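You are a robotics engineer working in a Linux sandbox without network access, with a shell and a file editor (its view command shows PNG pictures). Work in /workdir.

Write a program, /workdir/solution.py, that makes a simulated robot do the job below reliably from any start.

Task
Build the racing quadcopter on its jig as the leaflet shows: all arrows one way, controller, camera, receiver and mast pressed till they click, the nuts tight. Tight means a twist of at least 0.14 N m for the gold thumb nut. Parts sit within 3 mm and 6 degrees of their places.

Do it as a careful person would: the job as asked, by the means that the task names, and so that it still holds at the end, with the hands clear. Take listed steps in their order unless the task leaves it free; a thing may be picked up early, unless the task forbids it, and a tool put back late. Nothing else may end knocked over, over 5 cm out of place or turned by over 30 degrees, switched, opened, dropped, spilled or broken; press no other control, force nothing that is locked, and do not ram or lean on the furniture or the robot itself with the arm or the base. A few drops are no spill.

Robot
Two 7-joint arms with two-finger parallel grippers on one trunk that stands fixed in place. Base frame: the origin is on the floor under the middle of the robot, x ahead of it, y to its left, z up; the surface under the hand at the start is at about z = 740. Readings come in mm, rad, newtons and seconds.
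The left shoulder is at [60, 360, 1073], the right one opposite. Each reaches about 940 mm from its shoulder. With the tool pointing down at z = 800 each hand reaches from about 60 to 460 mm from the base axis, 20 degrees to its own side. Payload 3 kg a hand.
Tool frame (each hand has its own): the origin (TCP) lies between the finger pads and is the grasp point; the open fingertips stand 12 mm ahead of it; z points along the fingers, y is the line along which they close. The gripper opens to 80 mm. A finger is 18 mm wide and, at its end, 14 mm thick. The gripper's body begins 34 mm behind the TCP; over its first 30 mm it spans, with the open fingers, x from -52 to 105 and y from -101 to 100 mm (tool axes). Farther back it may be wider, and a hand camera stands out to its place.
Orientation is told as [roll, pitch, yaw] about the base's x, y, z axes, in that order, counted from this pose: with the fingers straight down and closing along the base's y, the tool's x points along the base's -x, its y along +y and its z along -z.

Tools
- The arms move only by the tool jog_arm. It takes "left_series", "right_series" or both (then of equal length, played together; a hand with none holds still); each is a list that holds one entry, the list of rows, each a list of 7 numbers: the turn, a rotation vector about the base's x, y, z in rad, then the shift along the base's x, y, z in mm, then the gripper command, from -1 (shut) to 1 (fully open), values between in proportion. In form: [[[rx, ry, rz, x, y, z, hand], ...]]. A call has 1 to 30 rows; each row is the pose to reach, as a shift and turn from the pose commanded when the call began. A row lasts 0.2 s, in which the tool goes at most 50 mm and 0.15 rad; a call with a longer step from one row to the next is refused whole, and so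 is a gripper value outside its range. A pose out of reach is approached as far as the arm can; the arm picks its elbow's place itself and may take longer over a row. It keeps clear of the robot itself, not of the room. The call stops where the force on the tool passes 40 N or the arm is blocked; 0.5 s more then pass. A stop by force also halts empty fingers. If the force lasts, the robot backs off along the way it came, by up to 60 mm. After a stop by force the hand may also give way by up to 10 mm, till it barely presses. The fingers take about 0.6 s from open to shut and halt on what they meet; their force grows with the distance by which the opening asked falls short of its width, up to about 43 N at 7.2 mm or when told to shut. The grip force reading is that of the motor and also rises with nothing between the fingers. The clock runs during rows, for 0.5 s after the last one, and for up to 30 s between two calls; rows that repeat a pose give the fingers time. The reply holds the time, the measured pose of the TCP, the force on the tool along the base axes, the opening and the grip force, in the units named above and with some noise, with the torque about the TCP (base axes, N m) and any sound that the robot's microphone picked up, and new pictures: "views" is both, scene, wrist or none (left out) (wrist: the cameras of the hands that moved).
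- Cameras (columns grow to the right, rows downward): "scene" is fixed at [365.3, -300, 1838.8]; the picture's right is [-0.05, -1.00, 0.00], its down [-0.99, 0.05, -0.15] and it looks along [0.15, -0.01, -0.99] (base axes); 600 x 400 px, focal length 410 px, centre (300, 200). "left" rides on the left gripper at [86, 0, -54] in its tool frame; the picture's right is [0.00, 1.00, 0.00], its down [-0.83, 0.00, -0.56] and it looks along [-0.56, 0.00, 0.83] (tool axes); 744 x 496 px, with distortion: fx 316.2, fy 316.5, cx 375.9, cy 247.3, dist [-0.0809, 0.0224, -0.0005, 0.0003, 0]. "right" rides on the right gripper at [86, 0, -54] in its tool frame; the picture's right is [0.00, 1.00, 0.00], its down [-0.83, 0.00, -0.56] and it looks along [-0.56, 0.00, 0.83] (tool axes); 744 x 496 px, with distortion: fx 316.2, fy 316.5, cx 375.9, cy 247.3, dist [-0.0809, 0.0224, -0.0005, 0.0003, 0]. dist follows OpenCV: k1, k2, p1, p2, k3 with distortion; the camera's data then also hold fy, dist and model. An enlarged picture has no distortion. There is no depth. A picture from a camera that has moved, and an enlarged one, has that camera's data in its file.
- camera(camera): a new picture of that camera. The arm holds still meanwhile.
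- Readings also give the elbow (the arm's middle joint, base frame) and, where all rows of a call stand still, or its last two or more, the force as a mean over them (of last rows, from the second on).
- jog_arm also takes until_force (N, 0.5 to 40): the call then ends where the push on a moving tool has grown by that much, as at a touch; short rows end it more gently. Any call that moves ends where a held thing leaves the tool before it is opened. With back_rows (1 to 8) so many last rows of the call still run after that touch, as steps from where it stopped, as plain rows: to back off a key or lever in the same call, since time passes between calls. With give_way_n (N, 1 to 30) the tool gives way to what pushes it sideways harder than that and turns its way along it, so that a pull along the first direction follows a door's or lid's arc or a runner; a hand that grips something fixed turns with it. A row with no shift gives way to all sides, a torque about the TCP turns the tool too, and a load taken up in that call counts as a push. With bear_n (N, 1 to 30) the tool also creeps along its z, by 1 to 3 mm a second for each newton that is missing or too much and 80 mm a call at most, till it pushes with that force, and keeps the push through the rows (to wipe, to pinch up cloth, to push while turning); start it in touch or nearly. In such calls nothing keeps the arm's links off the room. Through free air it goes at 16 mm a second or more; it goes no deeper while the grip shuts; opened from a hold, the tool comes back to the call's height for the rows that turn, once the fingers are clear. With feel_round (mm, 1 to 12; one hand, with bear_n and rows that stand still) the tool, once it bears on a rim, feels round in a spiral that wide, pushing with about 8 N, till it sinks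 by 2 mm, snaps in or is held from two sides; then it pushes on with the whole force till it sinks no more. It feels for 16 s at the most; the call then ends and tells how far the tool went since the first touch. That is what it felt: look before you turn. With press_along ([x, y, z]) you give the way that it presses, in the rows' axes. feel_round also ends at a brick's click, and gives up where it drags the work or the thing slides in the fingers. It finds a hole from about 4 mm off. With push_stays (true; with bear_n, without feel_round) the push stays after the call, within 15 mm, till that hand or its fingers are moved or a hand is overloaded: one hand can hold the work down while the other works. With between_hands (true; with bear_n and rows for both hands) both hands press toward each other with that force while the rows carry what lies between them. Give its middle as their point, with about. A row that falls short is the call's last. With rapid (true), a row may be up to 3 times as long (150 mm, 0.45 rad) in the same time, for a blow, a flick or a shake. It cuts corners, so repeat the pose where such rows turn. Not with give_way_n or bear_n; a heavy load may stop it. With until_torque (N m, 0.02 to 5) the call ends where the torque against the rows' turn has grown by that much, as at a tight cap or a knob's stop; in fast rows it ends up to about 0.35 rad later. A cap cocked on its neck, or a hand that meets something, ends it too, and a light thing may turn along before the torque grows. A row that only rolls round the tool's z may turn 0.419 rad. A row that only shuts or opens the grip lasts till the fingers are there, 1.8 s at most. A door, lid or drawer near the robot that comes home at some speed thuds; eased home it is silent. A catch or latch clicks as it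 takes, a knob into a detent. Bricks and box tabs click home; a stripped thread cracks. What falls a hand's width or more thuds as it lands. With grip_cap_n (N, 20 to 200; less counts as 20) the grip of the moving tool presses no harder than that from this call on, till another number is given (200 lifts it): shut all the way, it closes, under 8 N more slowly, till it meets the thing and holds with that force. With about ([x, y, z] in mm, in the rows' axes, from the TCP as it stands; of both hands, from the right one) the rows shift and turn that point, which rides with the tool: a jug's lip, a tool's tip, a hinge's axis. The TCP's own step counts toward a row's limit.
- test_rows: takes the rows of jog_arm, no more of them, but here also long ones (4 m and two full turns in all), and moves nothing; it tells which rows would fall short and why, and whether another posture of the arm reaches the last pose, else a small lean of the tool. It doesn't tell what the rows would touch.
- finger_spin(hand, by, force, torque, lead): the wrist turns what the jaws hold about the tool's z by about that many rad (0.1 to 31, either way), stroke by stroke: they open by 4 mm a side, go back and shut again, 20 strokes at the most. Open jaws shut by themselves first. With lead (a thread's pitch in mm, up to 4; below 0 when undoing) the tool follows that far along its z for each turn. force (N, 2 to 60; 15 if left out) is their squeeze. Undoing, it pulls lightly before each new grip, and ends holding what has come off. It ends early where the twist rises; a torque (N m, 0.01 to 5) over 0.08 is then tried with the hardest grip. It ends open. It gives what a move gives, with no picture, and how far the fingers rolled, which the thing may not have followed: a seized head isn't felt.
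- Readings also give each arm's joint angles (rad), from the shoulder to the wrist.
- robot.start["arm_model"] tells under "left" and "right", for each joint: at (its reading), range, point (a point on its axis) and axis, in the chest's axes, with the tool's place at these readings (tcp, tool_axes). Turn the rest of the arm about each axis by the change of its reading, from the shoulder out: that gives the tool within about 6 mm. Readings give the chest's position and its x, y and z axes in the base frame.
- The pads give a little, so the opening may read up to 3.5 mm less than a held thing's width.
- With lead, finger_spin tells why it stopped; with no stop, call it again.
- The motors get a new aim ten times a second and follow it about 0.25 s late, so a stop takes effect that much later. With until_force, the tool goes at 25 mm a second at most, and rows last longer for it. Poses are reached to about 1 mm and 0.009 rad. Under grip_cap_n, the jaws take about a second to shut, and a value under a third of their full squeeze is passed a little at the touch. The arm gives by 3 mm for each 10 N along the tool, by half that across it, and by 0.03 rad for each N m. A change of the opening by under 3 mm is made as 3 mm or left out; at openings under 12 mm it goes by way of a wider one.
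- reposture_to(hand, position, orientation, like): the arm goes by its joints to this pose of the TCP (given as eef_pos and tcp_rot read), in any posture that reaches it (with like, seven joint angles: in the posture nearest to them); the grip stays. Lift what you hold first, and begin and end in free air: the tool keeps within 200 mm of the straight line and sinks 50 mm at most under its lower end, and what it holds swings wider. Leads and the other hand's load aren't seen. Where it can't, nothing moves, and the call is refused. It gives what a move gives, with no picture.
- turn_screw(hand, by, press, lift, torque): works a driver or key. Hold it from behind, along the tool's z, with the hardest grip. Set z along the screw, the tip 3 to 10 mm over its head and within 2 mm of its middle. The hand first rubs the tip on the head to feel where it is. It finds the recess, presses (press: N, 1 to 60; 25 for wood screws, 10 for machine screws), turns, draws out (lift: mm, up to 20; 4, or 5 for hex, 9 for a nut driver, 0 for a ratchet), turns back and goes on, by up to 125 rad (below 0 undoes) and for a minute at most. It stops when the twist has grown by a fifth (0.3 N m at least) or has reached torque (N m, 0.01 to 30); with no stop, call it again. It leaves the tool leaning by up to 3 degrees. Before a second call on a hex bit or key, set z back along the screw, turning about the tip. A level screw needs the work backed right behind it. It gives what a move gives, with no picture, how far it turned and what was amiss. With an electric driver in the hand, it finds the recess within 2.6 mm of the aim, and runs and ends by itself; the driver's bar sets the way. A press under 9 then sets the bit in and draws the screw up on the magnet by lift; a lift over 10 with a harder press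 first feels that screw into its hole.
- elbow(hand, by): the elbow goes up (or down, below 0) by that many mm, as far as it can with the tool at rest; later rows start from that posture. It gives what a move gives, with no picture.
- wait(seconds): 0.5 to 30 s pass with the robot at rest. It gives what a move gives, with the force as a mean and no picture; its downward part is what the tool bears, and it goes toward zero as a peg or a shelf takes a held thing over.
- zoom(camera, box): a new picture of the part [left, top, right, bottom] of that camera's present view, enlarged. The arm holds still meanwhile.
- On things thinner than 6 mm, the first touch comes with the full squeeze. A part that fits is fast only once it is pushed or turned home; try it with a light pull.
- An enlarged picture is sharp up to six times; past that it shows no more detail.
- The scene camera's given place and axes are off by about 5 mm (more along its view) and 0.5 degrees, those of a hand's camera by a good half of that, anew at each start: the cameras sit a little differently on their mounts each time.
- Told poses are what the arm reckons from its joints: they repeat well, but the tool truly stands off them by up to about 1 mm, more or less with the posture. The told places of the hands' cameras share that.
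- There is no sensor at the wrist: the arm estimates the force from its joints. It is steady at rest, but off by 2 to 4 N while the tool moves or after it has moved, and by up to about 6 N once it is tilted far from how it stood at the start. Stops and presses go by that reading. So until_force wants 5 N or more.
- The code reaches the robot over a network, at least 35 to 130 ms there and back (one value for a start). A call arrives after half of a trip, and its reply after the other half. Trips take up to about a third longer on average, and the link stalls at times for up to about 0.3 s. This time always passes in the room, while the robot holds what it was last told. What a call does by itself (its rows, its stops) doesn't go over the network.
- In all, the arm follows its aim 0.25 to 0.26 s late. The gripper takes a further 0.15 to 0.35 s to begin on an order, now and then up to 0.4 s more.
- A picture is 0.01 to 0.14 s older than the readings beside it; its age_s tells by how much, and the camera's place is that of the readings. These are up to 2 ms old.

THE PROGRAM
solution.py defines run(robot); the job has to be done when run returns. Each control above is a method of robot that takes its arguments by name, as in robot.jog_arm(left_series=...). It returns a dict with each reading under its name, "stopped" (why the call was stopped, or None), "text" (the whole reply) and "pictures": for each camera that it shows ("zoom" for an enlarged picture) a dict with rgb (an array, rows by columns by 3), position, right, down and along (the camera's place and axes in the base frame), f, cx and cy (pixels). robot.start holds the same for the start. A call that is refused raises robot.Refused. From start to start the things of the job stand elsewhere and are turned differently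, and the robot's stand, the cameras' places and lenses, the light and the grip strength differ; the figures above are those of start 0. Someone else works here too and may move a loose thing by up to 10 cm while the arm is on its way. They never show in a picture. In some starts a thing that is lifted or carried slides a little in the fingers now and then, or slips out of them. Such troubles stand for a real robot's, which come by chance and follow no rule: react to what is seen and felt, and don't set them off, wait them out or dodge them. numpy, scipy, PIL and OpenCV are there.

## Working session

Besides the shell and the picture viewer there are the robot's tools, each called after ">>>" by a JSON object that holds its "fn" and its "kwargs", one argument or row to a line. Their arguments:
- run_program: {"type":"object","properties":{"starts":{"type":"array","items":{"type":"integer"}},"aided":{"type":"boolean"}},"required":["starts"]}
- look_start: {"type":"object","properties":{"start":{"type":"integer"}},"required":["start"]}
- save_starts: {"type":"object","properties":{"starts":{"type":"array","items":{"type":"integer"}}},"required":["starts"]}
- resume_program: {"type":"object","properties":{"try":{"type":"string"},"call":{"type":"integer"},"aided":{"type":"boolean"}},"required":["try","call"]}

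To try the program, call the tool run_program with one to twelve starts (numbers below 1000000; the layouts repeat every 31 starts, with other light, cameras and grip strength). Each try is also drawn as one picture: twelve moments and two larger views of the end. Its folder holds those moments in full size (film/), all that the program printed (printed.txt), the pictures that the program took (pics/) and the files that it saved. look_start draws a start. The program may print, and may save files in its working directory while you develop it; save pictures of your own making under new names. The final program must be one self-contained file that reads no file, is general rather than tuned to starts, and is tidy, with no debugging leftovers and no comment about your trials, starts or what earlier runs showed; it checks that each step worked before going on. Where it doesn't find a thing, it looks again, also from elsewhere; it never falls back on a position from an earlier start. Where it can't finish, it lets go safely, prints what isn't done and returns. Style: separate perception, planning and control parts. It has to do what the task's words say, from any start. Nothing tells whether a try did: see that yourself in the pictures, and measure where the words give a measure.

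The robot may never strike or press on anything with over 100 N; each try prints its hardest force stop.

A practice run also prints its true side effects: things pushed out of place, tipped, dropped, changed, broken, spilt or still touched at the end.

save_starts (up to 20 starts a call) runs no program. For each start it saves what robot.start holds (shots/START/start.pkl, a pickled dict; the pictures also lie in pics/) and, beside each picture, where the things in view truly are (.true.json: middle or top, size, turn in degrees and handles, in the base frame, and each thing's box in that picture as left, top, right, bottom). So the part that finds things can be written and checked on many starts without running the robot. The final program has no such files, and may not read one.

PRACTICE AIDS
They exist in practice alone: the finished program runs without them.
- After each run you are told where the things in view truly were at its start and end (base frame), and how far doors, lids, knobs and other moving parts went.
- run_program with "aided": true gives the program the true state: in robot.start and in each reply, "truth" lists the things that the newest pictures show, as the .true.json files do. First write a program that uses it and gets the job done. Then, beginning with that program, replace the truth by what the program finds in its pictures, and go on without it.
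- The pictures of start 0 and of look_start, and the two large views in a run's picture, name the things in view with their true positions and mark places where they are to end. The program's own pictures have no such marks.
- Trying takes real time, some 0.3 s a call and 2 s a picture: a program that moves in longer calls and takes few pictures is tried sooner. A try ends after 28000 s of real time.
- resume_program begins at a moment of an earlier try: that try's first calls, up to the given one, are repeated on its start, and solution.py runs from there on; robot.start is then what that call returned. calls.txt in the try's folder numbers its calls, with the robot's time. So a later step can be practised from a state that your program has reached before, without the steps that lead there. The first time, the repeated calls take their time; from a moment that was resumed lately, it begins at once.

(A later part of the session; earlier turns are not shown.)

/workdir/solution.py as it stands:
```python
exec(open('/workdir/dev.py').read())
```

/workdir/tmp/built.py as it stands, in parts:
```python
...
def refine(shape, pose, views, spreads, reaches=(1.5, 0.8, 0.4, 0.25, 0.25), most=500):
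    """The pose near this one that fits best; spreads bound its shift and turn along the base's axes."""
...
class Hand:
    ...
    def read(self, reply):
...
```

```bash
cd /workdir && export OMP_NUM_THREADS=1 && python3 - <<'E'
import sys; sys.path.insert(0,'tmp'); from sub import sub
sub('f_',"""    fit = refine(shape, rough, [view], [1, 1, 0.25, 0.001, 0.001, 0.005], (0.8, 0.5, 0.3, 0.25), 2500)
""","""    near, far = (refine(shape, start, [view], [1, 1, 0.25, 0.001, 0.001, 0.005], (*wide, 0.8, 0.5, 0.3, 0.25), 2500)
                 for start, wide in ((world.jig.pose, [1.5]), (rough, [])))
    fit = far if far.score > near.score + 0.02 else near
""")
E
python3 build.py; awk 'length>125' solution.py | wc -l; awk 'length>120' solution.py | wc -l;  awk 'length>130 {print FILENAME": "FNR": "$0}' solution.py | cut -c1-220; head -60 solution.py; cat build.py
```

```text
2879 lines; 10 over 130
23
73
solution.py: 1107:         best = int(np.argmax([arrow_match(shape, pose, views) or 0.7] + [arrow_match(shape, twin, views) or 0.35 for twin in twins]))
solution.py: 1146:     if other_kind in KIT and small.radius > 0.7 * large.radius and norm(apply(back, small.middle) - large.middle) < min(small.radius * 0.6, 16):
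solution.py: 1372:     world.things += [Thing("leaflet", entry.pose, 2 + 30 * (entry.score < 0.55)) for entry in find_leaflets(views, world.jig.pose)]
solution.py: 1392:     views = hidden_by(views, [thing for thing in world.things if thing.kind == "leaflet" or "plate" in thing.kind and not thing.seat])
solution.py: 1396:             count, known = world.missing(kind), [thing for thing in world.things if thing.kind not in KIT] + world.mistakable(kind)
solution.py: 1943:     cost = (-np.minimum(room - 0.8 * thing.shape.radius, 40) / 12 + np.maximum(reach.max(0) - 660, 0) / 30 + np.maximum(420 - reach.min(0), 0) / 30
solution.py: 2003:         return (hand_rise(world, tools, load.pinch.width, things, WIDE) < -2) & (world.rise(placed(tools, bar), WIDE, things) < -1)
solution.py: 2412:                 hidden = any(thing.shape.hides(apply(inverse(thing.pose), [place + 15 * UP]), apply(inverse(thing.pose), eye), 8)[0]
solution.py: 2599:         feel = "plate" in thing.kind and finger_rise(self.world, grasp.pose[None], grasp.opening, self.world.others(thing))[0] > -1.5
solution.py: 2641:         thing, entry = hand.load.thing, self.carry(hand, lambda: ((tool, 10, pose) for tool, pose in self.tactics.ways_to_be_rid_of(
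"""Builds the racing quadcopter on its jig.

The hand cameras find the jig and the parts by laying known shapes over their pictures. Each part is then looked at from
close by, picked up, measured in the fingers, lined up over its pins and lowered; it is pressed till it clicks or run down
its thread till it is tight where the leaflet says so. Parts that are in the way, fallen over or too far off are first
moved to free spots, and parts that go missing are searched for.

The file is laid out as: geometry, the kit, the world, perception, planning, control.
"""
import contextlib
import copy
import functools
import itertools
import math
from collections import Counter, namedtuple

import cv2
import numpy as np
from scipy.ndimage import distance_transform_edt
from scipy.sparse.csgraph import dijkstra
from scipy.spatial import ConvexHull
from scipy.spatial.transform import Rotation

# =====================================================================================
# Geometry (mm and rad; a pose is a 4 x 4 matrix)
# =====================================================================================

DEG = np.pi / 180
UP = np.array([0.0, 0.0, 1.0])


def shift(x=0.0, y=0.0, z=0.0):
    pose = np.eye(4)
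    pose[:3, 3] = x, y, z
    return pose


def turn(x=0.0, y=0.0, z=0.0):
    """The pose of a rotation vector."""
    pose = np.eye(4)
    pose[:3, :3] = cv2.Rodrigues(np.array([x, y, z], float))[0]
    return pose


def motion(step):
    """The pose of six numbers: a shift, then a rotation vector."""
    pose = turn(*step[3:6])
    pose[:3, 3] = step[:3]
    return pose


def flat(x, y, z, yaw):
    return motion([x, y, z, 0, 0, yaw])


def inverse(pose):
    back = np.eye(4)
    back[:3, :3] = pose[:3, :3].T
    back[:3, 3] = -pose[:3, :3].T @ pose[:3, 3]
    return back
"""Makes the self-contained solution.py from src/."""
import glob,re,sys
HEAD='''"""Builds the racing quadcopter on its jig.

The hand cameras find the jig and the parts by laying known shapes over their pictures. Each part is then looked at from
close by, picked up, measured in the fingers, lined up over its pins and lowered; it is pressed till it clicks or run down
its thread till it is tight where the leaflet says so. Parts that are in the way, fallen over or too far off are first
moved to free spots, and parts that go missing are searched for.

The file is laid out as: geometry, the kit, the world, perception, planning, control.
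"""
'''
parts=[]
for f in sorted(glob.glob('/workdir/src/[a-y]_*.py')):
    parts.append(''.join(l for l in open(f) if not l.rstrip().endswith('#dev')).strip('\n'))
text=HEAD+'\n\n\n'.join(parts).replace('SEATS[:LIMIT]','SEATS')+'\n'
assert not re.search(r'(?<![.\w])log[(.]|LIMIT|#dev',text)
compile(text,'solution.py','exec')
open(sys.argv[1] if sys.argv[1:] else '/workdir/solution.py','w').write(text)
print(len(text.splitlines()),'lines;',sum(len(l)>130 for l in text.splitlines()),'over 130')
```

```bash
cd /workdir && cat src/e_detect.py
```

```text
# =====================================================================================
# Perception, part 2: finding things by their colours and edges
# =====================================================================================

HUES = {"red": (-20, 10, 0.45, 2), "orange": (11, 28, 0.36, 2), "wood": (27, 43, 0.26, 0.6),
        "yellow": (32, 62, 0.58, 2), "green": (105, 170, 0.3, 2), "blue": (200, 245, 0.4, 2),
        "purple": (250, 325, 0.2, 2)}  # the range of hue and of saturation, where the table counts as neutral
COLOURS = list(HUES) + ["black", "white", "grey"]
BOXES = ("camera", "receiver")
QUARTER_TURNS = [turn(z=k * np.pi / 2) for k in (1, 2, 3)]
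FLIPS = {kind: [shift(z=height) @ turn(x=np.pi)] for kind, height in (("camera", 24), ("receiver", 16), ("nut", 12))}
TWINS = {  # the turns, in a thing's own frame, after which its outline is much the same
    "jig": [turn(z=np.pi)], "camera": FLIPS["camera"],
    **dict.fromkeys(("bottom plate", "deck plate", "top plate"), [shift(5) @ turn(z=np.pi)]),
    **dict.fromkeys(("power board", "controller", "receiver"), QUARTER_TURNS)}
USUAL_RESTS = {"camera": 3, "standoff": 2}  # how many of their rests these parts are often found in; the others stand upright
Guess = namedtuple("Guess", "score pose view pattern")
Found = namedtuple("Found", "kind pose score")


def ramp(values, low, high):
    return np.clip((values - low) / (high - low), 0, 1)


def table_colour(pictures):
    """The colour that the table has for one camera: the commonest of the pale, even ones."""
    pixels = np.vstack([cv2.resize(rgb, None, fx=0.125, fy=0.125, interpolation=cv2.INTER_AREA)[:42].reshape(-1, 3)
                        for rgb in pictures]).astype(float) + 1
    tints = np.log(pixels[:, [0, 2]] / pixels[:, [1]])
    pale = (norm(tints) < 0.4) & (pixels[:, 1] > 0.5 * np.median(pixels[:, 1]))
    pixels, tints = pixels[pale], tints[pale]
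    trials = tints[::max(1, len(tints) // 200)]
    support = (norm(tints[None] - trials[:, None]) < 0.03).sum(1) * np.exp(3 * (trials[:, 1] - trials[:, 0]))
    return np.median(pixels[norm(tints - trials[support.argmax()]) < 0.04], axis=0)


def colour_maps(view):
    """For each of the colours, how well each pixel agrees with it, from 0 to 255."""
    if "colours" not in view.cache:
        balanced = cv2.GaussianBlur(view.rgb.astype(np.float32), (0, 0), 0.6) / view.neutral.astype(np.float32)
        hue, saturation, value = cv2.split(cv2.cvtColor(balanced, cv2.COLOR_RGB2HSV))
        hue = np.where(hue > 335, hue - 360, hue)
        small, pale = (cv2.resize(a, None, fx=0.125, fy=0.125, interpolation=cv2.INTER_AREA) for a in (value, saturation))
        light = np.ones_like(small)
        for blur in (9, 5):
            table = ((pale < 0.13) & (small > 0.6 * light) & (small < 1.3 * light)).astype(np.float32)
            total, count = (cv2.GaussianBlur(a, (0, 0), blur) for a in (small * table, table))
            light = (total + 0.05 * light) / (count + 0.05)
        value = value / cv2.resize(light, value.shape[::-1])
        tinted = ramp(value * saturation, 0.08, 0.2)
        saturation = saturation + 0.5 * ramp(value, 1.5, 1.9) * ramp(hue, 40, 45) * ramp(saturation, 0.2, 0.3)  # gleams
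        maps = [ramp(hue, low - 3, low + 2) * ramp(hue, high + 3, high - 2) * ramp(saturation, least - 0.08, least + 0.06)
                * ramp(saturation, most + 0.06, most - 0.06) * tinted for low, high, least, most in HUES.values()]
        neutral = ramp(saturation, 0.26, 0.16)
        black, white = ramp(value, 0.68, 0.5) * ramp(value * saturation, 0.42, 0.28), ramp(value, 1.12, 1.35) * neutral
        maps += [black, white, neutral * (1 - black) * (1 - white)]
        view.cache["colours"] = (255 * np.array(maps)).astype(np.uint8)
    return view.cache["colours"]


class Pattern:
    """Points of a thing that lies in one of its rests, with the colours that should and should not show there."""

    def __init__(self, kind, rest):
        self.kind, self.shape, self.rest = kind, SHAPES[kind], rest
        pitch = max(0.5, self.shape.radius / 150)
        first, top, owner, foot = self.shape.relief(rest, pitch)
        names = np.array([COLOURS.index(colour) if colour else -2 for colour in self.shape.colours] + [-1])
        labels = names[owner].astype(np.int32)
        for colour, mark in self.shape.marks if rest[2, 2] > 0.9 else []:
            corners = np.round(apply(rest, mark)[:, 1::-1] / pitch - first[::-1]).astype(np.int32)
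            cv2.fillPoly(labels, [corners], COLOURS.index(colour) if colour else -2)
        random = np.random.default_rng(0)
        areas = {label: (labels == label).sum() * pitch ** 2 for label in np.unique(labels) if label >= 0}
        self.main = max(areas, key=areas.get)
        self.area = areas[self.main]
        groups = []
        for label, area in areas.items():
            depth = distance_transform_edt(labels == label) * pitch
            least = min(max(1.5, pitch), 0.55 * depth.max())
            cells = random.permutation(np.argwhere(depth >= least))[:16]
            if label == self.main:
                inside = distance_transform_edt(owner >= 0) * pitch
                cells = np.vstack([cells, random.permutation(np.argwhere((depth >= least) & (inside < least + 2.5)))[:26]])
            high, low = top[tuple(cells.T)], foot[tuple(cells.T)]
            sunk = random.random(len(cells)) * (high - low) * (len(areas) == 1)
            groups.append((np.c_[(cells + first) * pitch, high - sunk], label, True, area ** 0.3))
        if COLOURS[self.main] != "grey":
            padded = np.pad(owner < 0, 16, constant_values=True)
            gap, nearest = distance_transform_edt(padded, return_indices=True)
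            cells = random.permutation(np.argwhere(np.abs(gap * pitch - max(4.5, 3 * pitch)) < pitch))[:36]
            beside = tuple(nearest[:, cells[:, 0], cells[:, 1]] - 16)
            groups.append((np.c_[(cells - 16 + first) * pitch, (top[beside] + foot[beside]) / 2], self.main, False,
                           self.area ** 0.3))
        self.points = apply(inverse(rest), np.vstack([group[0] for group in groups]))
        member = np.repeat(np.arange(len(groups)), [len(group[0]) for group in groups])
        self.colours, self.wanted, powers = (np.array([group[k] for group in groups]) for k in (1, 2, 3))
        self.colours, self.wanted, self.powers = self.colours[member], self.wanted[member], powers / powers.sum()
        self.groups = (member[:, None] == np.arange(len(groups))).astype(np.float32)
        keys = [COLOURS.index(name) for name in ("orange", "black") if "plate" in kind]
        self.keys = {key: areas[key] for key in keys if key in areas} or {self.main: self.area}

    def scores(self, poses, views):
        """How well the colours agree with the pictures, for each of many poses."""
        points = placed(poses, self.points)
        total, count = np.zeros((2,) + points.shape[:2], np.float32)
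        for view in views:
            rows, columns, shown = view.cells(points)
            total += colour_maps(view)[self.colours, rows, columns] * shown
            count += shown
        agree = np.where(self.wanted, total / 255, count - total / 255)
        doubt = 0.08 * self.groups.sum(0)
        shares = (agree @ self.groups + 0.3 * doubt) / (count @ self.groups + doubt)
        return np.exp(np.log(0.05 + 0.95 * shares) @ self.powers)

    def guesses(self, view, level, random, within):
        """For each patch of a key colour in the picture, the pose on that level that suits it best."""
        guesses = []
        for key, area in self.keys.items():
            patches = ((colour_maps(view)[key] > 110) & view.unhidden()).astype(np.uint8)
            count, labels, stats, middles = cv2.connectedComponentsWithStats(patches)
            anchors = apply(self.rest, self.points[(self.colours == key) & self.wanted])
            for index in range(1, count):
                left, top, width, height, size = stats[index]
                place = view.on_level(middles[index], level)[0] if size > 5 else None
                size = size / view.scale(place) ** 2 / area if size > 5 and within(place) else 0
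                if not 0.12 < size < 25:
                    continue
                pixels = np.argwhere(labels[top:top + height, left:left + width] == index)[:, ::-1] + [left, top]
                trials = int((120 + 14 * min(self.shape.radius, 130)) * np.clip(size, 0.7, 3))
                anchor = anchors[random.integers(len(anchors), size=trials)]
                spins = Rotation.from_rotvec(random.uniform(-np.pi, np.pi, (trials, 1)) * UP)
                poses = np.tile(np.eye(4), (trials, 1, 1))
                poses[:, :3, :3] = spins.as_matrix()
                poses[:, :3, 3] = view.on_level(pixels[random.integers(len(pixels), size=trials)],
                                                level + anchor[:, 2]) - spins.apply(anchor)
                poses = poses @ self.rest
                scores = self.scores(poses, [view])
                for _ in range(1 + (size > 1.5) + (size > 3)):
                    best = scores.argmax()
                    guesses.append(Guess(scores[best], poses[best], view, self))
                    scores = scores * (norm((poses - poses[best])[:, :3] @ np.r_[self.shape.middle, 1]) > self.shape.radius)
        return guesses


@functools.cache
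def patterns(kind):
    return [Pattern(kind, rest) for rest in rests(kind)]


def climb(pattern, pose, views, spreads, random, rounds=6, trials=130):
    """Improves a rough pose by rounds of random steps; spreads holds typical steps. None if the colours are wrong."""
    shape, best = pattern.shape, 0.0
    for number in range(rounds):
        steps = random.standard_normal((trials, len(spreads))) @ spreads
        steps[0] = 0
        poses = stepped(shape, pose, steps)
        scores = pattern.scores(poses, views)
        if number == 2:
            if best < 0.45:
                return None
            edge_scores = edge_scorer(shape, pose, views, 110)
        if number >= 2:
            scores = scores * (0.25 + edge_scores(poses, 2.5 if number < rounds - 2 else 1.3))
        order = np.argsort(-scores)[:trials // 8]
        pose, best = poses[order[0]], scores[order[0]]
        spreads = np.vstack([(steps[order] - steps[order].mean(0)) / np.sqrt(len(order)) * 0.9, 0.45 * spreads])
    return pose


def judge(pattern, pose, views):
    """From 0 to 1, how well colours and edges together bear out that the thing lies there."""
    edges = edge_scorer(pattern.shape, pose, views, 220)(pose[None], 0.5)[0]
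    return float(pattern.scores(pose[None], views)[0] * np.sqrt(edges))


def best_views(shape, pose, views, most=4):
    """The views that show the thing largest."""
    middle = apply(pose, shape.middle)
    points = apply(pose, shape.points[::max(1, len(shape.points) // 30)])
    merits = np.array([view.sees(points).mean() ** 2 * view.scale(middle) / norm(view.eye - middle) for view in views])
    return [views[k] for k in np.argsort(-merits)[:most] if merits[k] > 0.1 * merits.max()]


def arrow_match(shape, pose, views):
    """From 0 to 1, how well the pictures agree with the thing's arrow near where this pose puts it; None if none shows it."""
    mark = shape.marks[0][1]
    middle, length = (mark.min(0) + mark.max(0)) / 2, np.ptp(mark[:, 0])
    points = middle + grid((0.7 * length, length / 12), (0.5 * length, length / 12), 0, 0, 0, 0)[:, :3]
    inside = np.array([cv2.pointPolygonTest(mark[:, :2].astype(np.float32), point[:2], False) > 0 for point in points])
    points = apply(pose, points + grid((4, 1), (1, 1), 0, 0, 0, 0)[:, None, :3])
    expected, matches = unit(inside - inside.mean()), []
    for view in views:
        rows, columns, shown = view.cells(points)
        tones = view.tones(0.8)[rows, columns]
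        if shown.mean() > 0.9:
            tones = (tones - tones[shown].mean(0)) * shown[..., None]
            matches.append(norm(expected @ tones) / (norm(tones.reshape(len(tones), -1)) + 0.2))
    return np.mean(matches, axis=0).max() if matches else None


def right_way_round(pattern, pose, views, spreads, reaches):
    """Of this pose and those that the thing's outline can hardly tell from it, the right one."""
    shape = pattern.shape
    twins = [pose @ twin for twin in TWINS.get(pattern.kind, [])]
    if twins and shape.marks and shape.marks[0][0] and pose[2, 2] > 0.5:
        best = int(np.argmax([arrow_match(shape, pose, views) or 0.7] + [arrow_match(shape, twin, views) or 0.35 for twin in twins]))
        return refine(shape, twins[best - 1], views, spreads, (3,) + reaches, 200).pose if best else pose
    twins = [refine(shape, twin, views, spreads, reaches, 200).pose for twin in twins if abs(twin - pose)[2, 2] < 0.5]
    return max([pose] + twins, key=lambda candidate: judge(pattern, candidate, views)) if twins else pose


def pin_down(pattern, pose, source, views, random, tilts):
    """From a guess in one view to the best fit in all of them.

    There is one attempt for each of the tilts, which tells how far the thing may lean; with 0 it keeps its height too.
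    """
    shape, best = pattern.shape, Found(pattern.kind, pose, 0.0)
    views, ray = best_views(shape, pose, views), source.eye - apply(pose, shape.middle)
    wide, reaches = 1.5 + shape.radius / 25, (2.5, 1.5, 1)
    for tilt in tilts:
        if not views or (best.score > 0.7 and shape.radius < 50):
            break
        spreads = np.diag([wide, wide, 0, tilt, tilt, 0.04 + 2.5 / shape.radius])
        spreads[2, :3] = bool(tilt) * 7 * ray / ray[2]
        rough = climb(pattern, moved(pose, 0.8 * spreads[2]), views, spreads, random, rounds=9 if tilt else 6)
        if rough is None:
            continue
        bounds = [2, 2, 2, tilt, tilt, 0.1] if tilt else [2, 2, 0.3, 0.002, 0.002, 0.1]
        fit = right_way_round(pattern, refine(shape, rough, views, bounds, reaches, 200).pose, views, bounds, reaches)
        score = judge(pattern, fit, views)
        if score > best.score + 0.015 and lowest(shape, fit) > lowest(shape, pose) - 5 - 2 * tilt * shape.radius:
            best = Found(pattern.kind, fit, score)
    return best


def overlap(kind, pose, other_kind, other_pose):
    """Whether two things in these poses would take up much of the same room."""
    pair = sorted([(SHAPES[kind], pose), (SHAPES[other_kind], other_pose)], key=lambda entry: entry[0].radius)
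    (small, small_pose), (large, large_pose) = pair
    if norm(apply(small_pose, small.middle) - apply(large_pose, large.middle)) > small.radius + large.radius:
        return False
    if kind == other_kind and norm((apply(pose, small.middle) - apply(other_pose, small.middle))[:2]) < 8:
        return True
    back = inverse(large_pose) @ small_pose
    if other_kind in KIT and small.radius > 0.7 * large.radius and norm(apply(back, small.middle) - large.middle) < min(small.radius * 0.6, 16):
        return True
    gaps = large.gaps(apply(back, small.points[::max(1, len(small.points) // 60)]))
    near = np.mean(gaps < (2 if kind in KIT and other_kind in KIT else -1.5))
    return near > (0.3 if small.radius > 0.6 * large.radius else 0.6)


def distinct(entries, known):
    """The best of the finds that clash neither with each other nor with a known thing, best first."""
    chosen = []
    for entry in sorted(entries, key=lambda entry: -entry.score):
        if not any(overlap(entry.kind, entry.pose, other.kind, other.pose) for other in chosen + known):
            chosen.append(entry)
    return chosen


def floating(world, kind, poses):
    """For each pose, whether the part would hang in the air."""
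    return world.rise(placed(poses, part_points(kind)[::3]), WIDE, world.things) < -8


def lifted(world, guess, views):
    """A guess from one view, moved along the line of sight to the height at which all the views agree best."""
    shape, ray = guess.pattern.shape, guess.view.eye - apply(guess.pose, guess.pattern.shape.middle)
    heights = world.level - lowest(shape, guess.pose) + np.arange(0, 80, 3)
    poses = stepped(shape, guess.pose, np.outer(heights, np.r_[ray / ray[2], 0, 0, 0]))
    scores = guess.pattern.scores(poses, views) * ~floating(world, guess.pattern.kind, poses)
    return guess._replace(score=scores.max(), pose=poses[scores.argmax()])


def first_guesses(world, lying, views, tumbled):
    """Rough poses in which the colours suggest one of these patterns, best first."""
    regions = [(world.level, world.in_work_area)]
    regions += [(world.level + 45, lambda place: norm((place - world.jig.middle)[:2]) < 150)] * tumbled
    guesses = [guess for pattern, view, (level, within) in itertools.product(lying, views, regions)
               for guess in pattern.guesses(view, level, world.random, within) if guess.score > 0.4]
    guesses = [lifted(world, guess, views) if tumbled else guess for guess in guesses]
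    return sorted(guesses, key=lambda guess: -guess.score)


def find(world, lying, views, tumbled):
    """Finds of one kind's patterns that are none of the known things. A part that has tumbled may lie aslant and high up."""
    kind = lying[0].kind
    shape, count, found, tried = SHAPES[kind], world.missing(kind), [], []
    tilts = (0, 0.12 if shape.radius > 50 else 0.03) + (0.3,) * tumbled
    for score, pose, view, pattern in first_guesses(world, lying, views, tumbled):
        middle = apply(pose, shape.middle)
        repeats = sum(other is pattern and norm(middle - place) < 8 + shape.radius / 3 for other, place in tried)
        sure = [entry for entry in found if entry.score > 0.6]
        if len(tried) > (2 if tumbled else 8) + 6 * count or (len(sure) >= count and score < 0.7):
            break
        if (repeats >= 1 + (not any(overlap(kind, pose, kind, entry.pose) for entry in sure)) or not world.in_work_area(middle)
                or any(overlap(kind, pose, thing.kind, thing.pose) for thing in world.mistakable(kind))):
            continue
        tried.append((pattern, middle))
        entry = pin_down(pattern, pose, view, views, world.random, tilts)
        middle = apply(entry.pose, shape.middle)
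        fixtures = [thing for thing in world.things if thing.kind not in KIT]
        sunk = world.heights(middle[None], 0, fixtures)[0] - lowest(shape, entry.pose)
        if 3 < sunk < 25 and shape.radius < 45 and not tumbled:
            ray = view.eye - middle
            entry = pin_down(pattern, shift(*ray * sunk / ray[2]) @ entry.pose, view, views, world.random, tilts)
        elif not tumbled and floating(world, kind, entry.pose[None])[0]:
            entry = max(pin_down(pattern, pose, view, views, world.random, [0]), entry._replace(score=entry.score - 0.1),
                        key=lambda option: option.score)
        unusual = patterns(kind).index(pattern) >= USUAL_RESTS.get(kind, 1)
        if lowest(shape, entry.pose) > world.level - 5 and not (tumbled and floating(world, kind, entry.pose[None])[0]):
            found.append(entry._replace(score=entry.score - 0.08 * unusual))
    return found


def find_wooden(kind, views, level, centre, known=()):
    """A wooden fixture within some 500 mm of the centre: its outline is laid over a plan of where wood shows."""
    shape, pattern, pitch = SHAPES[kind], patterns(kind)[0], 4.0
    places = np.stack(np.mgrid[-450:450:pitch, -600:600:pitch], -1) + centre[:2]
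    total, count = np.zeros((2,) + places.shape[:2], np.float32)
    for view in views:
        rows, columns, shown = view.cells(np.dstack([places, np.full(places.shape[:2], level + 6)]))
        total += shown * colour_maps(view)[pattern.main, rows, columns] / 255
        count += shown
    plan = (2 * total - count) / np.maximum(count, 1)
    for thing in known:
        plan[thing.heights(places, 0) > 0] = -0.5
    half = int(shape.radius / pitch) + 5
    first, _, owner, _ = shape.relief(shift(half * pitch, half * pitch), pitch)
    wood, body = np.zeros((2, 2 * half + 1, 2 * half + 1), np.float32)
    for layer, cells in ((wood, np.array(shape.colours + [None])[owner] == "wood"), (body, owner >= 0)):
        layer[tuple((np.argwhere(cells) + first).T)] = 1
    ring = cv2.dilate(body, np.ones((7, 7), np.uint8)) - wood
    stencil, peaks = 0.6 * wood / wood.sum() - 0.4 * ring / ring.sum(), []
    for yaw in np.arange(0, 180, 2.0):
        turned = cv2.warpAffine(stencil, cv2.getRotationMatrix2D((half, half), yaw, 1), stencil.shape)
        match = cv2.filter2D(plan, -1, turned, borderType=cv2.BORDER_CONSTANT)
        peaks.append((match.max(), *places[np.unravel_index(match.argmax(), match.shape)], yaw * DEG))
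    _, x, y, yaw = max(peaks)
    pose, bounds = flat(x, y, level, yaw), [2, 2, 0.3, 0.002, 0.002, 0.02]
    views = best_views(shape, pose, views)
    if not views:
        return Found(kind, pose, 0.0)
    pose = best_step(shape, pose, views, grid((8, 2), (8, 2), 0, 0, 0, (0.05, 0.0125)), 1.5)[0]
    pose = right_way_round(pattern, refine(shape, pose, views, bounds, (3, 2, 1.5), 300).pose, views, bounds, (2, 1.5))
    return Found(kind, pose, max(peaks)[0])


def slid_home(entry, views, way, extent):
    """A long thing that shows only in part, slid along that way of its own until its ends fit too."""
    pattern = patterns(entry.kind)[0]
    steps = np.outer(np.arange(-extent, extent, 1.5), np.r_[entry.pose[:3, :3] @ way, 0, 0, 0])
    poses = stepped(pattern.shape, entry.pose, steps)
    corners = pattern.shape.solids[0].corners
    side = corners[corners @ way == (corners @ way).max()]
    spots = np.random.default_rng(0).dirichlet(np.ones(len(side)), 40) @ side * [1, 1, 0.4]
    spots = np.vstack([spots, spots - 2 * np.outer(spots @ way, way)])
    outward, scores = np.sign(spots @ way)[:, None] * way * 3.5, np.zeros(len(poses))
    for view in views:
        (rows, columns, shown), (far_rows, far_columns, far_shown) = (
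            view.cells(placed(poses, spots + sign * outward)) for sign in (-1, 1))
        colour = colour_maps(view)[pattern.main]
        scores += (shown * far_shown * (colour[rows, columns] / 255 - colour[far_rows, far_columns] / 255)).sum(1)
    scores = np.maximum(scores, 1) * pattern.scores(poses, views) ** 2
    pose = refine(pattern.shape, poses[scores.argmax()], views, [2, 2, 0.3, 0.002, 0.002, 0.02], (3, 2, 1.5), 300).pose
    return Found(entry.kind, pose, judge(pattern, pose, views))


def find_leaflets(views, jig):
    """The leaflets, which stand behind the jig and face the robot."""
    pattern, random, found = patterns("leaflet")[0], np.random.default_rng(0), []
    behind = flat(*jig[:3, 3] + [220, 200, 0], wrap(2 * yaw_of(jig) + np.pi) / 2)
    poses = stepped(pattern.shape, behind, grid((100, 7), (800, 9), 0, 0, 0, (0.05, 0.05)))
    scores = np.concatenate([pattern.scores(part, views) for part in np.array_split(poses, 20)])
    for _ in range(2):
        best = pin_down(pattern, poses[scores.argmax()], views[0], views, random, [0])
        found.append(max(best, slid_home(best, views, np.array(ACROSS), 260), key=lambda entry: entry.score))
        scores = scores * (np.abs(poses[:, 1, 3] - found[-1].pose[1, 3]) > 420)
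    return [entry for entry in found if entry.score > 0.4]


def find_table_edge(views, jig, heading):
    """The long straight edge of the table that lies that way from the jig: (outward direction, distance, score)."""
    best = (None, None, 0.0)
    for angle in heading + np.arange(-0.08, 0.081, 0.008):
        out, along = np.array([np.cos(angle), np.sin(angle), 0]), np.array([-np.sin(angle), np.cos(angle), 0])
        offsets = np.arange(200, 720, 2.0)
        points = jig[:3, 3] + offsets[:, None, None] * out + np.arange(-500, 500, 20.0)[:, None] * along
        total, count = np.zeros((2, len(offsets)))
        for view in views:
            rows, columns, shown = view.cells(points)
            way = np.gradient(view.project(points[::16]), axis=1).repeat(16, 0)[:len(offsets)]
            direction = np.round(np.arctan2(-way[..., 0], way[..., 1]) * 8 / np.pi).astype(int) % 8
            total += (view.edge_maps(1)[direction, rows, columns] * shown).sum(1) / 255
            count += shown.sum(1)
        scores = total / (count + 12)
        if scores.max() > best[2]:
            nearest = np.argmax(scores > 0.7 * scores.max())  # the edge's underside shows as a second line beyond it
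            best = out, offsets[nearest + scores[nearest:nearest + 3].argmax()] + out @ jig[:3, 3], scores.max()
    return best


def foreign_pixels(view, things):
    """Where the picture shows neither bare table nor one of the things."""
    edgy = cv2.dilate(view.edge_maps(1).max(0), np.ones((3, 3), np.uint8)) > 150
    odd = cv2.morphologyEx(((colour_maps(view)[COLOURS.index("grey")] < 128) | edgy).astype(np.uint8),
                           cv2.MORPH_CLOSE, np.ones((7, 7), np.uint8))
    known = cv2.dilate(view.covered([(thing.shape, thing.pose) for thing in things]), np.ones((17, 17), np.uint8))
    return (odd > 0) & (known == 0)


def clutter_heights(views, things, places, level):
    """How high above the table something unknown may reach over each place; not a number where no view shows it."""
    foreign = [foreign_pixels(view, things) for view in views]
    heights, standing = np.zeros(len(places)), np.ones(len(places), bool)
    for low, high in itertools.pairwise((0, 10, 20, 35, 50, 70, 100)):
        seen, free = np.zeros((2, len(places)), bool)
        for view, pixels in zip(views, foreign):
            rows, columns, shown = view.cells(at_height(places, level + low))
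            seen |= shown
            free |= shown & ~pixels[rows, columns]
        heights[~seen & (low == 0)] = np.nan
        standing &= seen & ~free
        heights[standing] = high
    return heights
```

```bash
cd /workdir && sed -n 1,94p src/b_models.py; sed -n 140,180p src/b_models.py; cat > tmp/unused.py <<'E'
import ast,collections,re
src=open('/workdir/solution.py').read(); t=ast.parse(src)
names=collections.Counter(re.findall(r'[A-Za-z_]\w*',src))
for n in ast.walk(t):
    if isinstance(n,(ast.FunctionDef,ast.ClassDef)) and names[n.name]<2: print('def',n.name)
    if isinstance(n,ast.Name) and isinstance(n.ctx,ast.Store) and names[n.id]<2: print('var',n.id,n.lineno)
    if isinstance(n,ast.Attribute) and isinstance(n.ctx,ast.Store) and len(re.findall(r'\.'+n.attr+r'\b',src))<2: print('attr',n.attr,n.lineno)
    if isinstance(n,(ast.Import,ast.ImportFrom)):
        for a in n.names:
            if names[a.asname or a.name]<2: print('import',a.name)
    if isinstance(n,ast.FunctionDef):
        loads={x.id for x in ast.walk(n) if isinstance(x,ast.Name) and isinstance(x.ctx,ast.Load)}
        for x in ast.walk(n):
            if isinstance(x,ast.Name) and isinstance(x.ctx,ast.Store) and x.id not in loads and x.id!='_': print('local',n.name,x.id)
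        for a in n.args.args:
            if a.arg not in loads and a.arg!='self': print('arg',n.name,a.arg)
E
python3 tmp/unused.py
```

```text
# =====================================================================================
# The kit. A part's frame has its origin on the underside, x along the arrow and z up.
# =====================================================================================

def arrow(x, length, z):
    half = [(x - length / 2, 0.13 * length), (x, 0.13 * length), (x, 0.35 * length), (x + length / 2, 0)]
    return at_height(mirrored(half), z)


def hole(x, y, radius, z):
    return None, at_height(circle(x, y, radius), z)


def pin(x, y, radius, low, high, bevel, run=None):
    return lathe(x, y, (radius, low), (radius, high - (run or bevel)), (radius - bevel, high))


def four(x, y):
    return [(x, y), (x, -y), (-x, y), (-x, -y)]


def block(half_x, half_y, bevel, low, high):
    half = [(-half_x, half_y - bevel), (bevel - half_x, half_y), (half_x - bevel, half_y), (half_x, half_y - bevel)]
    return prism(mirrored(half), low, high)


def motor_arm(colour):
    """The origin is at the hole for the stud, and the motor lies along x."""
    return Shape([(colour, prism(mirrored([(-21, 5), (-8, 8.5), (84, 7.1)]), 0, 5)),
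                  (colour, cylinder(96, 0, 15.5, 0, 5)), (colour, rounded_box(34, 60, -5.8, 5.8, 3, 10, 1.2)),
                  ("black", box(60, 83, -3.9, 3.9, 4, 6.6)), (None, cylinder(96, 0, 12, 5, 10)),
                  ("black", pin(96, 0, 13.9, 10, 24, 0.8)), (None, pin(96, 0, 2.5, 24, 34, 0.5))],
                 [hole(0, 0, 2.7, 5), hole(-15, 0, 1.75, 5)] + [hole(96 + x, y, 2.55, 24) for x, y in circle(0, 0, 8.5, 6)])


STUDS = four(40, 22)
POSTS = four(15.25, 15.25)
PLATE = prism(mirrored([(-75, 18), (-52, 29), (52, 29), (80, 14)]), 0, 3)
BOARD = mirrored([(-20.5, 16.5), (-19.33, 19.33), (-16.5, 20.5), (16.5, 20.5), (19.33, 19.33), (20.5, 16.5)])
STUD_HOLES = [hole(x, y, 2.8, 3) for x, y in STUDS]
KEY_HOLES = [hole(-5, 0, 2.7, 0), hole(5.5, 0, 1.7, 0)]

SHAPES = {
    "jig": Shape(
        [("wood", box(-124.3, 124.3, -106.3, 106.3, 0, 6)), (None, box(-71.75, 74.65, -19.8, 19.8, 6, 17.6)),
         (None, pin(-63, 0, 4.9, 17.6, 24.9, 0.8)), (None, pin(65.9, 0, 3, 17.6, 24.9, 0.8))]
        + [(None, cylinder(x, y, 11.75, 6, 20.6)) for x, y in four(107.5, 89.6)],
        [("orange", arrow(99.8, 35.8, 6))], spacing=2),
    "rack": Shape(
        [("wood", box(-130, 130, -57.5, 57.5, 0, 5))]
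        + [("wood", box(-130, 130, y - 4, y + 4, 5, 15)) for y in (-39.5, 39.5)], spacing=3),
    "peg strip": Shape(
        [("wood", box(-80, 80, -16, 16, 0, 5.5))] + [(None, cylinder(x, 0, 2.2, 5.5, 16)) for x in (-60, -20, 20, 60)],
        spacing=2),
    "leaflet": Shape(
        [("white", np.array([(x, y, z) for y in (-210, 210) for x, z in ((0, 0), (131, 266.5), (132, 266), (1, 0))])),
         (None, np.array([(x, y, z) for y in (-209, 209) for x, z in ((2, 0), (62, 120), (165, 0))]))], spacing=5),
    "bottom plate": Shape(
        [("black", PLATE)] + [(None, pin(x, y, 2.5, 3, 52.4, 1, 1.2)) for x, y in STUDS]
        + [(None, pin(x, y, 1.4, 3, 7.6, 0.5)) for x, y in four(29.39, 11.39)],
        [("orange", arrow(0, 32.2, 3.15)), hole(-63, 0, 5.25, 3), hole(66, 0, 3.25, 3)]),
    "orange arm": motor_arm("orange"),
    "white arm": motor_arm("white"),
    "deck plate": Shape(
        [("grey", PLATE)] + [(None, pin(x, y, 1.5, 3, 22.4, 0.6, 1.2)) for x, y in POSTS]
        + [(None, pin(x, 0, radius, 3, 8, 0.6)) for x, radius in ((-64, 2.5), (-53.5, 1.5), (56, 2.5), (66.5, 1.5))],
        [("orange", arrow(31, 14.1, 3.1)), ("black", at_height(mirrored([(-11.5, 11.5), (11.5, 11.5)]), 3.2))]
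        + STUD_HOLES),
    "power board": Shape(
        [("blue", prism(BOARD, 0, 9)), ("black", rod((-25, -9, 4.5), (-25, 9, 4.5), 4.35))],
        [("white", arrow(0, 20.1, 9)), ("black", at_height([(-9, -15), (9, -15), (9, -19), (-9, -19)], 9))]
        + [hole(x, y, 1.9, 9) for x, y in POSTS]),
    "controller": Shape(
        [("red", prism(BOARD, 4.3, 10)), ("black", prism(BOARD, 0, 4.3))],
        [("white", arrow(0, 20.1, 10))] + [hole(x, y, 1.9, 10) for x, y in POSTS]),
    "receiver": Shape(
        [("green", rounded_box(-10.9, 10.9, -9.4, 9.4, 6.4, 16, 1.4)), ("green", block(10.7, 9.2, 0.8, 0, 6.4))]
        + [("black", rod((-10.9, 5.2 * side, 11.7), (-26.8, 10.9 * side, 15.4), 1.3)) for side in (1, -1)],
        KEY_HOLES),
    "camera": Shape(
        [("yellow", rounded_box(-11, 11, -9.5, 9.5, 5.5, 24, 2.1)), ("yellow", block(10.9, 9.4, 1.2, 0, 5.5)),
         ("black", apply(shift(0, 0, 14.5) @ turn(0, np.pi / 2, 0), pin(0, 0, 6.9, 11, 20, 1)))], KEY_HOLES),
    "standoff": Shape([("purple", cylinder(0, 0, 6, 0, 30))], [hole(0, 0, 2.9, 30)]),
    "top plate": Shape(
        [("black", PLATE), (None, pin(0, 0, 4, 3, 12.2, 1))], [("orange", arrow(64, 22.2, 3.1))] + STUD_HOLES),
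    "nut": Shape([("yellow", cylinder(0, 0, 10.3, 3, 12)), (None, cylinder(0, 0, 7.3, 0, 3))],
                 [hole(0, 0, 2.8, z) for z in (12, 0)] * 3),  # the hole counts thrice, as the knurled rim tells little
    "mast": Shape(
        [("white", lathe(0, 0, (19, 36), (19, 41), (18.6, 42.5), (17.5, 43.6), (16, 44))),
         ("black", cylinder(0, 0, 14, 0, 9.5)), ("black", cylinder(0, 0, 8.6, 9.5, 12.2)),
         ("black", cylinder(0, 0, 4, 12.2, 36))]),
}


    finger = [np.array([(x, y, z) for x, z in side for y in faces]) for faces in ((-0.1, 9.45), (9.45, 14.3))]
    finger.append(np.array([(sign * x, y, z) for sign in (1, -1) for x, y, z in stem]))
    return [apply(turn(z=angle) @ shift(y=width / 2), solid) for angle in (0, np.pi) for solid in finger]


def palm_solids(width):
    """The rest of the hand: the fingers' roots, the body, the box and the camera on it, and the flange."""
    roots = [apply(turn(z=angle) @ shift(y=width / 2), box(-10.6, 10.6, 11, 26, -34, -22.5)) for angle in (0, np.pi)]
    body = np.vstack([box(-21, 21, -101, 101, -36, -34), box(-32, 32, -104, 104, -100, -60)])
    return roots + [body, box(-53, -26, -16, 16, -84, -46), box(26, 106, -22, 22, -85, -58),
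                    box(72, 106, -16, 16, -60, -43), cylinder(0, 0, 48, -160, -88)]


@functools.lru_cache(maxsize=8)
def hand_shape(width):
    return Shape([(None, solid) for solid in finger_solids(width) + palm_solids(width)[:3]], spacing=50)


# A seat: where a part belongs in the jig's frame, how far above that its holes meet the pins, and how it is made fast.
Seat = namedtuple("Seat", "kind pose entry fastening", defaults=[None])
ARM_SEATS = [Seat("orange arm" if x > 0 else "white arm", flat(x, y, 21, np.arctan2(np.sign(y), np.sign(x))), 49.4)
             for x, y in STUDS]
SEATS = ([Seat("bottom plate", shift(z=18), 7)] + ARM_SEATS
         + [Seat("deck plate", shift(z=26), 44.4), Seat("power board", shift(z=30), 18.4),
            Seat("controller", shift(z=39.1), 9.3, "click"), Seat("receiver", shift(-59, 0, 29), 5, "click"),
            Seat("camera", shift(61, 0, 29), 5, "click")]
         + [Seat("standoff", shift(x, y, 29), 41.4) for x, y in STUDS] + [Seat("top plate", shift(z=59), 11.4)]
         + [Seat("nut", shift(x, y, 62), 8.4, "thread") for x, y in STUDS] + [Seat("mast", shift(z=62), 9.2, "click")])
KIT = Counter(seat.kind for seat in SEATS)

# A pinch: a point between two faces, the line across them (None if the part is round there), their distance,
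# how far past the point the fingertips should and must reach, and a cost. Those under 1 are firm enough for fitting.
# In a skew pinch the pads do not lie flat on faces, so the part may turn between them.
Pinch = namedtuple("Pinch", "point axis width sink least cost skew", defaults=[False])
ALONG, ACROSS = (1, 0, 0), (0, 1, 0)


def edge_pinches(*places):
    return [Pinch((x, 0, 1.5), ACROSS, 58, 4, 0.8, abs(x) / 40) for x in places]


def tilt_of
attr force 2229
```

```bash
cd /workdir && grep -n "def tilt_of" -A3 src/*.py; grep -n "\.spread\b\|\.force\b" src/*.py devlog.py | cut -c1-120; awk 'length>120 && !/#dev$/ {f=FILENAME; sub("src/","",f); print substr(f,1,1) FNR ":" $0}' src/*.py
```

```text
src/a_geometry.py:89:def tilt_of(pose):
src/a_geometry.py-90-    return np.arccos(np.clip(pose[2, 2], -1, 1))
src/a_geometry.py-91-
src/a_geometry.py-92-
src/k_hand.py:37:        self.joints, self.width, self.force = reading("joint angles"), float(reading("width")), reading
src/m_job.py:154:        log("  down", step_between(tool, hand.pose) * [1, 1, 1, 57, 57, 57], hand.force)  #dev
src/m_job.py:162:                log("  pressed", step_between(tool, hand.pose) * [1, 1, 1, 57, 57, 57], hand.force, han
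devlog.py:12:        print(f'   -> {s.t:.1f} {hand.side[0]} {hand.pose[:3,3].round(2)} F{hand.force} w{hand.width} q{han
a174:            self.rims = np.vstack([corners] + [pairs[:, 0] + share * (pairs[:, 1] - pairs[:, 0]) for share in (0.3, 0.7)])
b33:                 [hole(0, 0, 2.7, 5), hole(-15, 0, 1.75, 5)] + [hole(96 + x, y, 2.55, 24) for x, y in circle(0, 0, 8.5, 6)])
b121:        poses.append(grounded(shape, turn(*(unit(axis) if axis.any() else np.array([1.0, 0, 0])) * np.arccos(-down[2]))))
c81:        return sum((kind, other.axis, other.width) == (thing.kind, pinch.axis, pinch.width) and norm(place - thing.middle) < 25
c86:        return place[0] > 245 and x < 420 and abs(y) < 560 and all(place @ out < distance for out, distance in self.walls)
e16:USUAL_RESTS = {"camera": 3, "standoff": 2}  # how many of their rests these parts are often found in; the others stand upright
e43:        small, pale = (cv2.resize(a, None, fx=0.125, fy=0.125, interpolation=cv2.INTER_AREA) for a in (value, saturation))
e52:        maps = [ramp(hue, low - 3, low + 2) * ramp(hue, high + 3, high - 2) * ramp(saturation, least - 0.08, least + 0.06)
e84:                cells = np.vstack([cells, random.permutation(np.argwhere((depth >= least) & (inside < least + 2.5)))[:26]])
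e142:                    scores = scores * (norm((poses - poses[best])[:, :3] @ np.r_[self.shape.middle, 1]) > self.shape.radius)
e186:    """From 0 to 1, how well the pictures agree with the thing's arrow near where this pose puts it; None if none shows it."""
e207:        best = int(np.argmax([arrow_match(shape, pose, views) or 0.7] + [arrow_match(shape, twin, views) or 0.35 for twin in twins]))
e246:    if other_kind in KIT and small.radius > 0.7 * large.radius and norm(apply(back, small.middle) - large.middle) < min(small.radius * 0.6, 16):
e287:    """Finds of one kind's patterns that are none of the known things. A part that has tumbled may lie aslant and high up."""
e297:        if (repeats >= 1 + (not any(overlap(kind, pose, kind, entry.pose) for entry in sure)) or not world.in_work_area(middle)
e309:            entry = max(pin_down(pattern, pose, view, views, world.random, [0]), entry._replace(score=entry.score - 0.1),
f31:    sights += [(SHAPES["jig"], view, lambda numbers, k=k, tool=tool: inverse(tool @ mount(k, numbers)) @ moved(jig, numbers))
f44:    world.things += [Thing("leaflet", entry.pose, 2 + 30 * (entry.score < 0.55)) for entry in find_leaflets(views, world.jig.pose)]
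f65:    views = hidden_by(views, [thing for thing in world.things if thing.kind == "leaflet" or "plate" in thing.kind and not thing.seat])
f68:            own = hidden_by(views, [thing for thing in world.mistakable(kind) if "plate" not in kind and alike(thing.kind, kind)])
f69:            count, known = world.missing(kind), [thing for thing in world.things if thing.kind not in KIT] + world.mistakable(kind)
f70:            entries = distinct(find(world, patterns(kind)[:USUAL_RESTS.get(kind, 1)], own, False), known) if count else []
f72:                entries = distinct(sum((find(world, [pattern], own, True) for pattern in patterns(kind)), entries), known)
f77:                    pose = laid_flat(kind, entry.pose, world.level, entry.pose[:3, 3] + 1e4 * UP) if sunk else entry.pose
f97:    heights = cv2.morphologyEx(np.nan_to_num(heights, nan=5).astype(np.float32), cv2.MORPH_OPEN, np.ones((2, 2), np.uint8))
f125:                    (1.5, 0.8, 0.4, 0.3), 300) for level in {world.level, *np.percentile(under, (30, 80), method="nearest")}]
f175:    """The jig with parts on the seats of these numbers, as one shape. The motor arms' ends have too much play to go by."""
f202:    return arrow_seen and fit.score > 0.45 and norm(off[:3]) < 2.5 and norm(off[3:5 if seat.kind in ROUND else 6]) < 5 * DEG
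f207:    tall = [other for other in world.others(thing, world.jig) if other.high[2] > thing.high[2] and other.shape.radius > 50]
g9:BALL_SWAYS = np.array([1, 1, 0.5, 0.5, 0.1, 0.1, 0.1, 1, 1, 0.8, 0.6, 0, 0, 0])  # how much each one moves with the elbow
g13:    """Of the seven joints, the third one swivels the elbow; it is chosen, and the other six follow from the tool's pose."""
g76:        """For each posture, the middles of the balls that cover the arm from the elbow on; the last three cover the hand."""
g83:        return np.concatenate([np.stack(middles, 1), placed(tools, np.array([(0, -55, -60), (0, 55, -60), (65, 0, -60)]))], 1)
h34:        """For each posture, whether the arm keeps off the other arm, the walls and all things, if its elbow sways so far."""
h72:        stops, offsets = [Stop(pose, joints)], [(0, 0), 0.4 * to_hub, to_hub] + [0.16 * inward] * int(norm(inward) > 650)
h94:        far = poses[np.min([norm((corners - apply(end, HAND_CORNERS[:4]))[..., :2]).max(1) for end in ends], axis=0) > 45]
h103:        times[:, ~self.arm_clear(postures) | (self.headroom([stop.pose for stop in stops], width, load, SNUG) > -2)] = np.inf
i44:    """Pinches along level lines: across a motor arm's bar, or every way through a small part that is not round from above.
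i76:        shut = np.maximum(finger_rise(world, poses, pinch.width, things) + spare, palm_rise(world, poses, things + [thing]))
i167:                found.append(Release(turns_to_upright(kind)[number], price + 4 * lean + drop / 3, raised(pose, level + drop),
i182:    cost = (-np.minimum(room - 0.8 * thing.shape.radius, 40) / 12 + np.maximum(reach.max(0) - 660, 0) / 30 + np.maximum(420 - reach.min(0), 0) / 30
i211:    """Poses of a motor arm whose end dips behind a part, for a pull about that way, as (cost, pose, its turn from there)."""
i220:        for slope, height in itertools.product(STROKE_SLOPES, {max(top - dip, min(2.5, top / 2)) for dip in (4, 9, 50)}):
i232:        free = world.heights(points[:, :2] + distances[:, None, None] * way[:2], WIDE, things).max(1) < target.low[2] + 2
i239:            options += [Stroke(start, pull, cost + strain(stretch) + abs(veer) / 30 - norm(pull) / 40)] * int(norm(pull) > 35)
i242:        return (hand_rise(world, tools, load.pinch.width, things, WIDE) < -2) & (world.rise(placed(tools, bar), WIDE, things) < -1)
j50:        options.sort(key=lambda option: option[0] + 0.1 * turn_between(start, option[1]) + 0.15 * abs(heading_of(option[1])))
j64:        case = "stroke", len(self.world.fixed()), *np.round(np.ravel([thing.middle for thing in [target] + self.world.loose()
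j95:        """Tool poses at which to let go of the load, each with the part's pose then; if picky, one nearer to its goal."""
j103:            tools, points = frames @ release.pose @ inverse(load.hold), placed(frames @ release.rest, part_points(thing.kind))
j158:        return min(([other for other in near if blocks(other)] for blocks in itertools.islice(ways, 25)), key=len, default=None)
j170:            hand = np.vstack([apply(load.hold, part_points(load.thing.kind)), finger_points(load.pinch.width), PALM_POINTS])
j178:        return self.fewest_in_the_way(target, (functools.partial(blocks, stroke=stroke, load=load) for stroke, load in options))
k81:            self.use("reposture_to", position=pose[:3, 3].tolist(), orientation=orientation.tolist(), like=joints.tolist())
l28:                   for width in ([hand.width] if hand.load else [hand.width, (hand.width + FULLY_OPEN) / 2, FULLY_OPEN])]
l33:        """Takes the hand to the first pose, in free air, in a stance that suits the others. Returns whether it got there."""
l91:                hidden = any(thing.shape.hides(apply(inverse(thing.pose), [place + 15 * UP]), apply(inverse(thing.pose), eye), 8)[0]
l160:            hint = max((hint for hint in self.world.hints if hint.kind == kind), key=lambda hint: hint.score, default=None)
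l163:                self.world.hints = [other for other in self.world.hints if norm(other.pose[:3, 3] - hint.pose[:3, 3]) > 40]
l169:            top = self.world.heights(near[None, :2], ROOMY, [thing for thing in self.world.fixed() if thing.kind != "leaflet"])
l190:        """Finds a part afresh from several sides; what was known of it stands if that neither shows nor rules it out."""
l202:        view = hand.look(np.vstack([thing.middle + box(-38, 38, -38, 38, 0, 0), apply(thing.pose, thing.shape.corners * 1.15)]))
m47:        feel = "plate" in thing.kind and finger_rise(self.world, grasp.pose[None], grasp.opening, self.world.others(thing))[0] > -1.5
m49:        if hand.touch(raised(grasp.pose, 3), 5, 9, 0) or hand.touch(raised(grasp.pose, -4 * feel), 1.0, 5, height + 1.5):
m76:        An entry is (tool pose, least height above it, anything else, later tool poses). The plan is made anew if the part slides.
m92:        thing, entry = hand.load.thing, self.carry(hand, lambda: ((tool, 10, pose) for tool, pose in self.tactics.ways_to_be_rid_of(
m127:        """Measures the load and the build in one picture from just over the pins. Returns the tool's pose for the seat."""
m141:        """Lowers the load over its pins, feeling round for them if need be and allowed. Returns whether it went down."""
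m166:        """Lets the nut go on its stud, centres the fingers on it and runs it down. Returns whether it stayed on the stud.
m274:        """One step toward getting at a part: moves another one aside, looks again, or draws it nearer with a motor arm."""
m303:                      and (thing.reaches_over(self.world.jig) and thing.kind != seat.kind or self.tactics.awkward(thing))]
m321:            things = sorted(self.world.loose(seat.kind), key=lambda thing: norm(thing.middle - home) + 60 * tried[thing])
```

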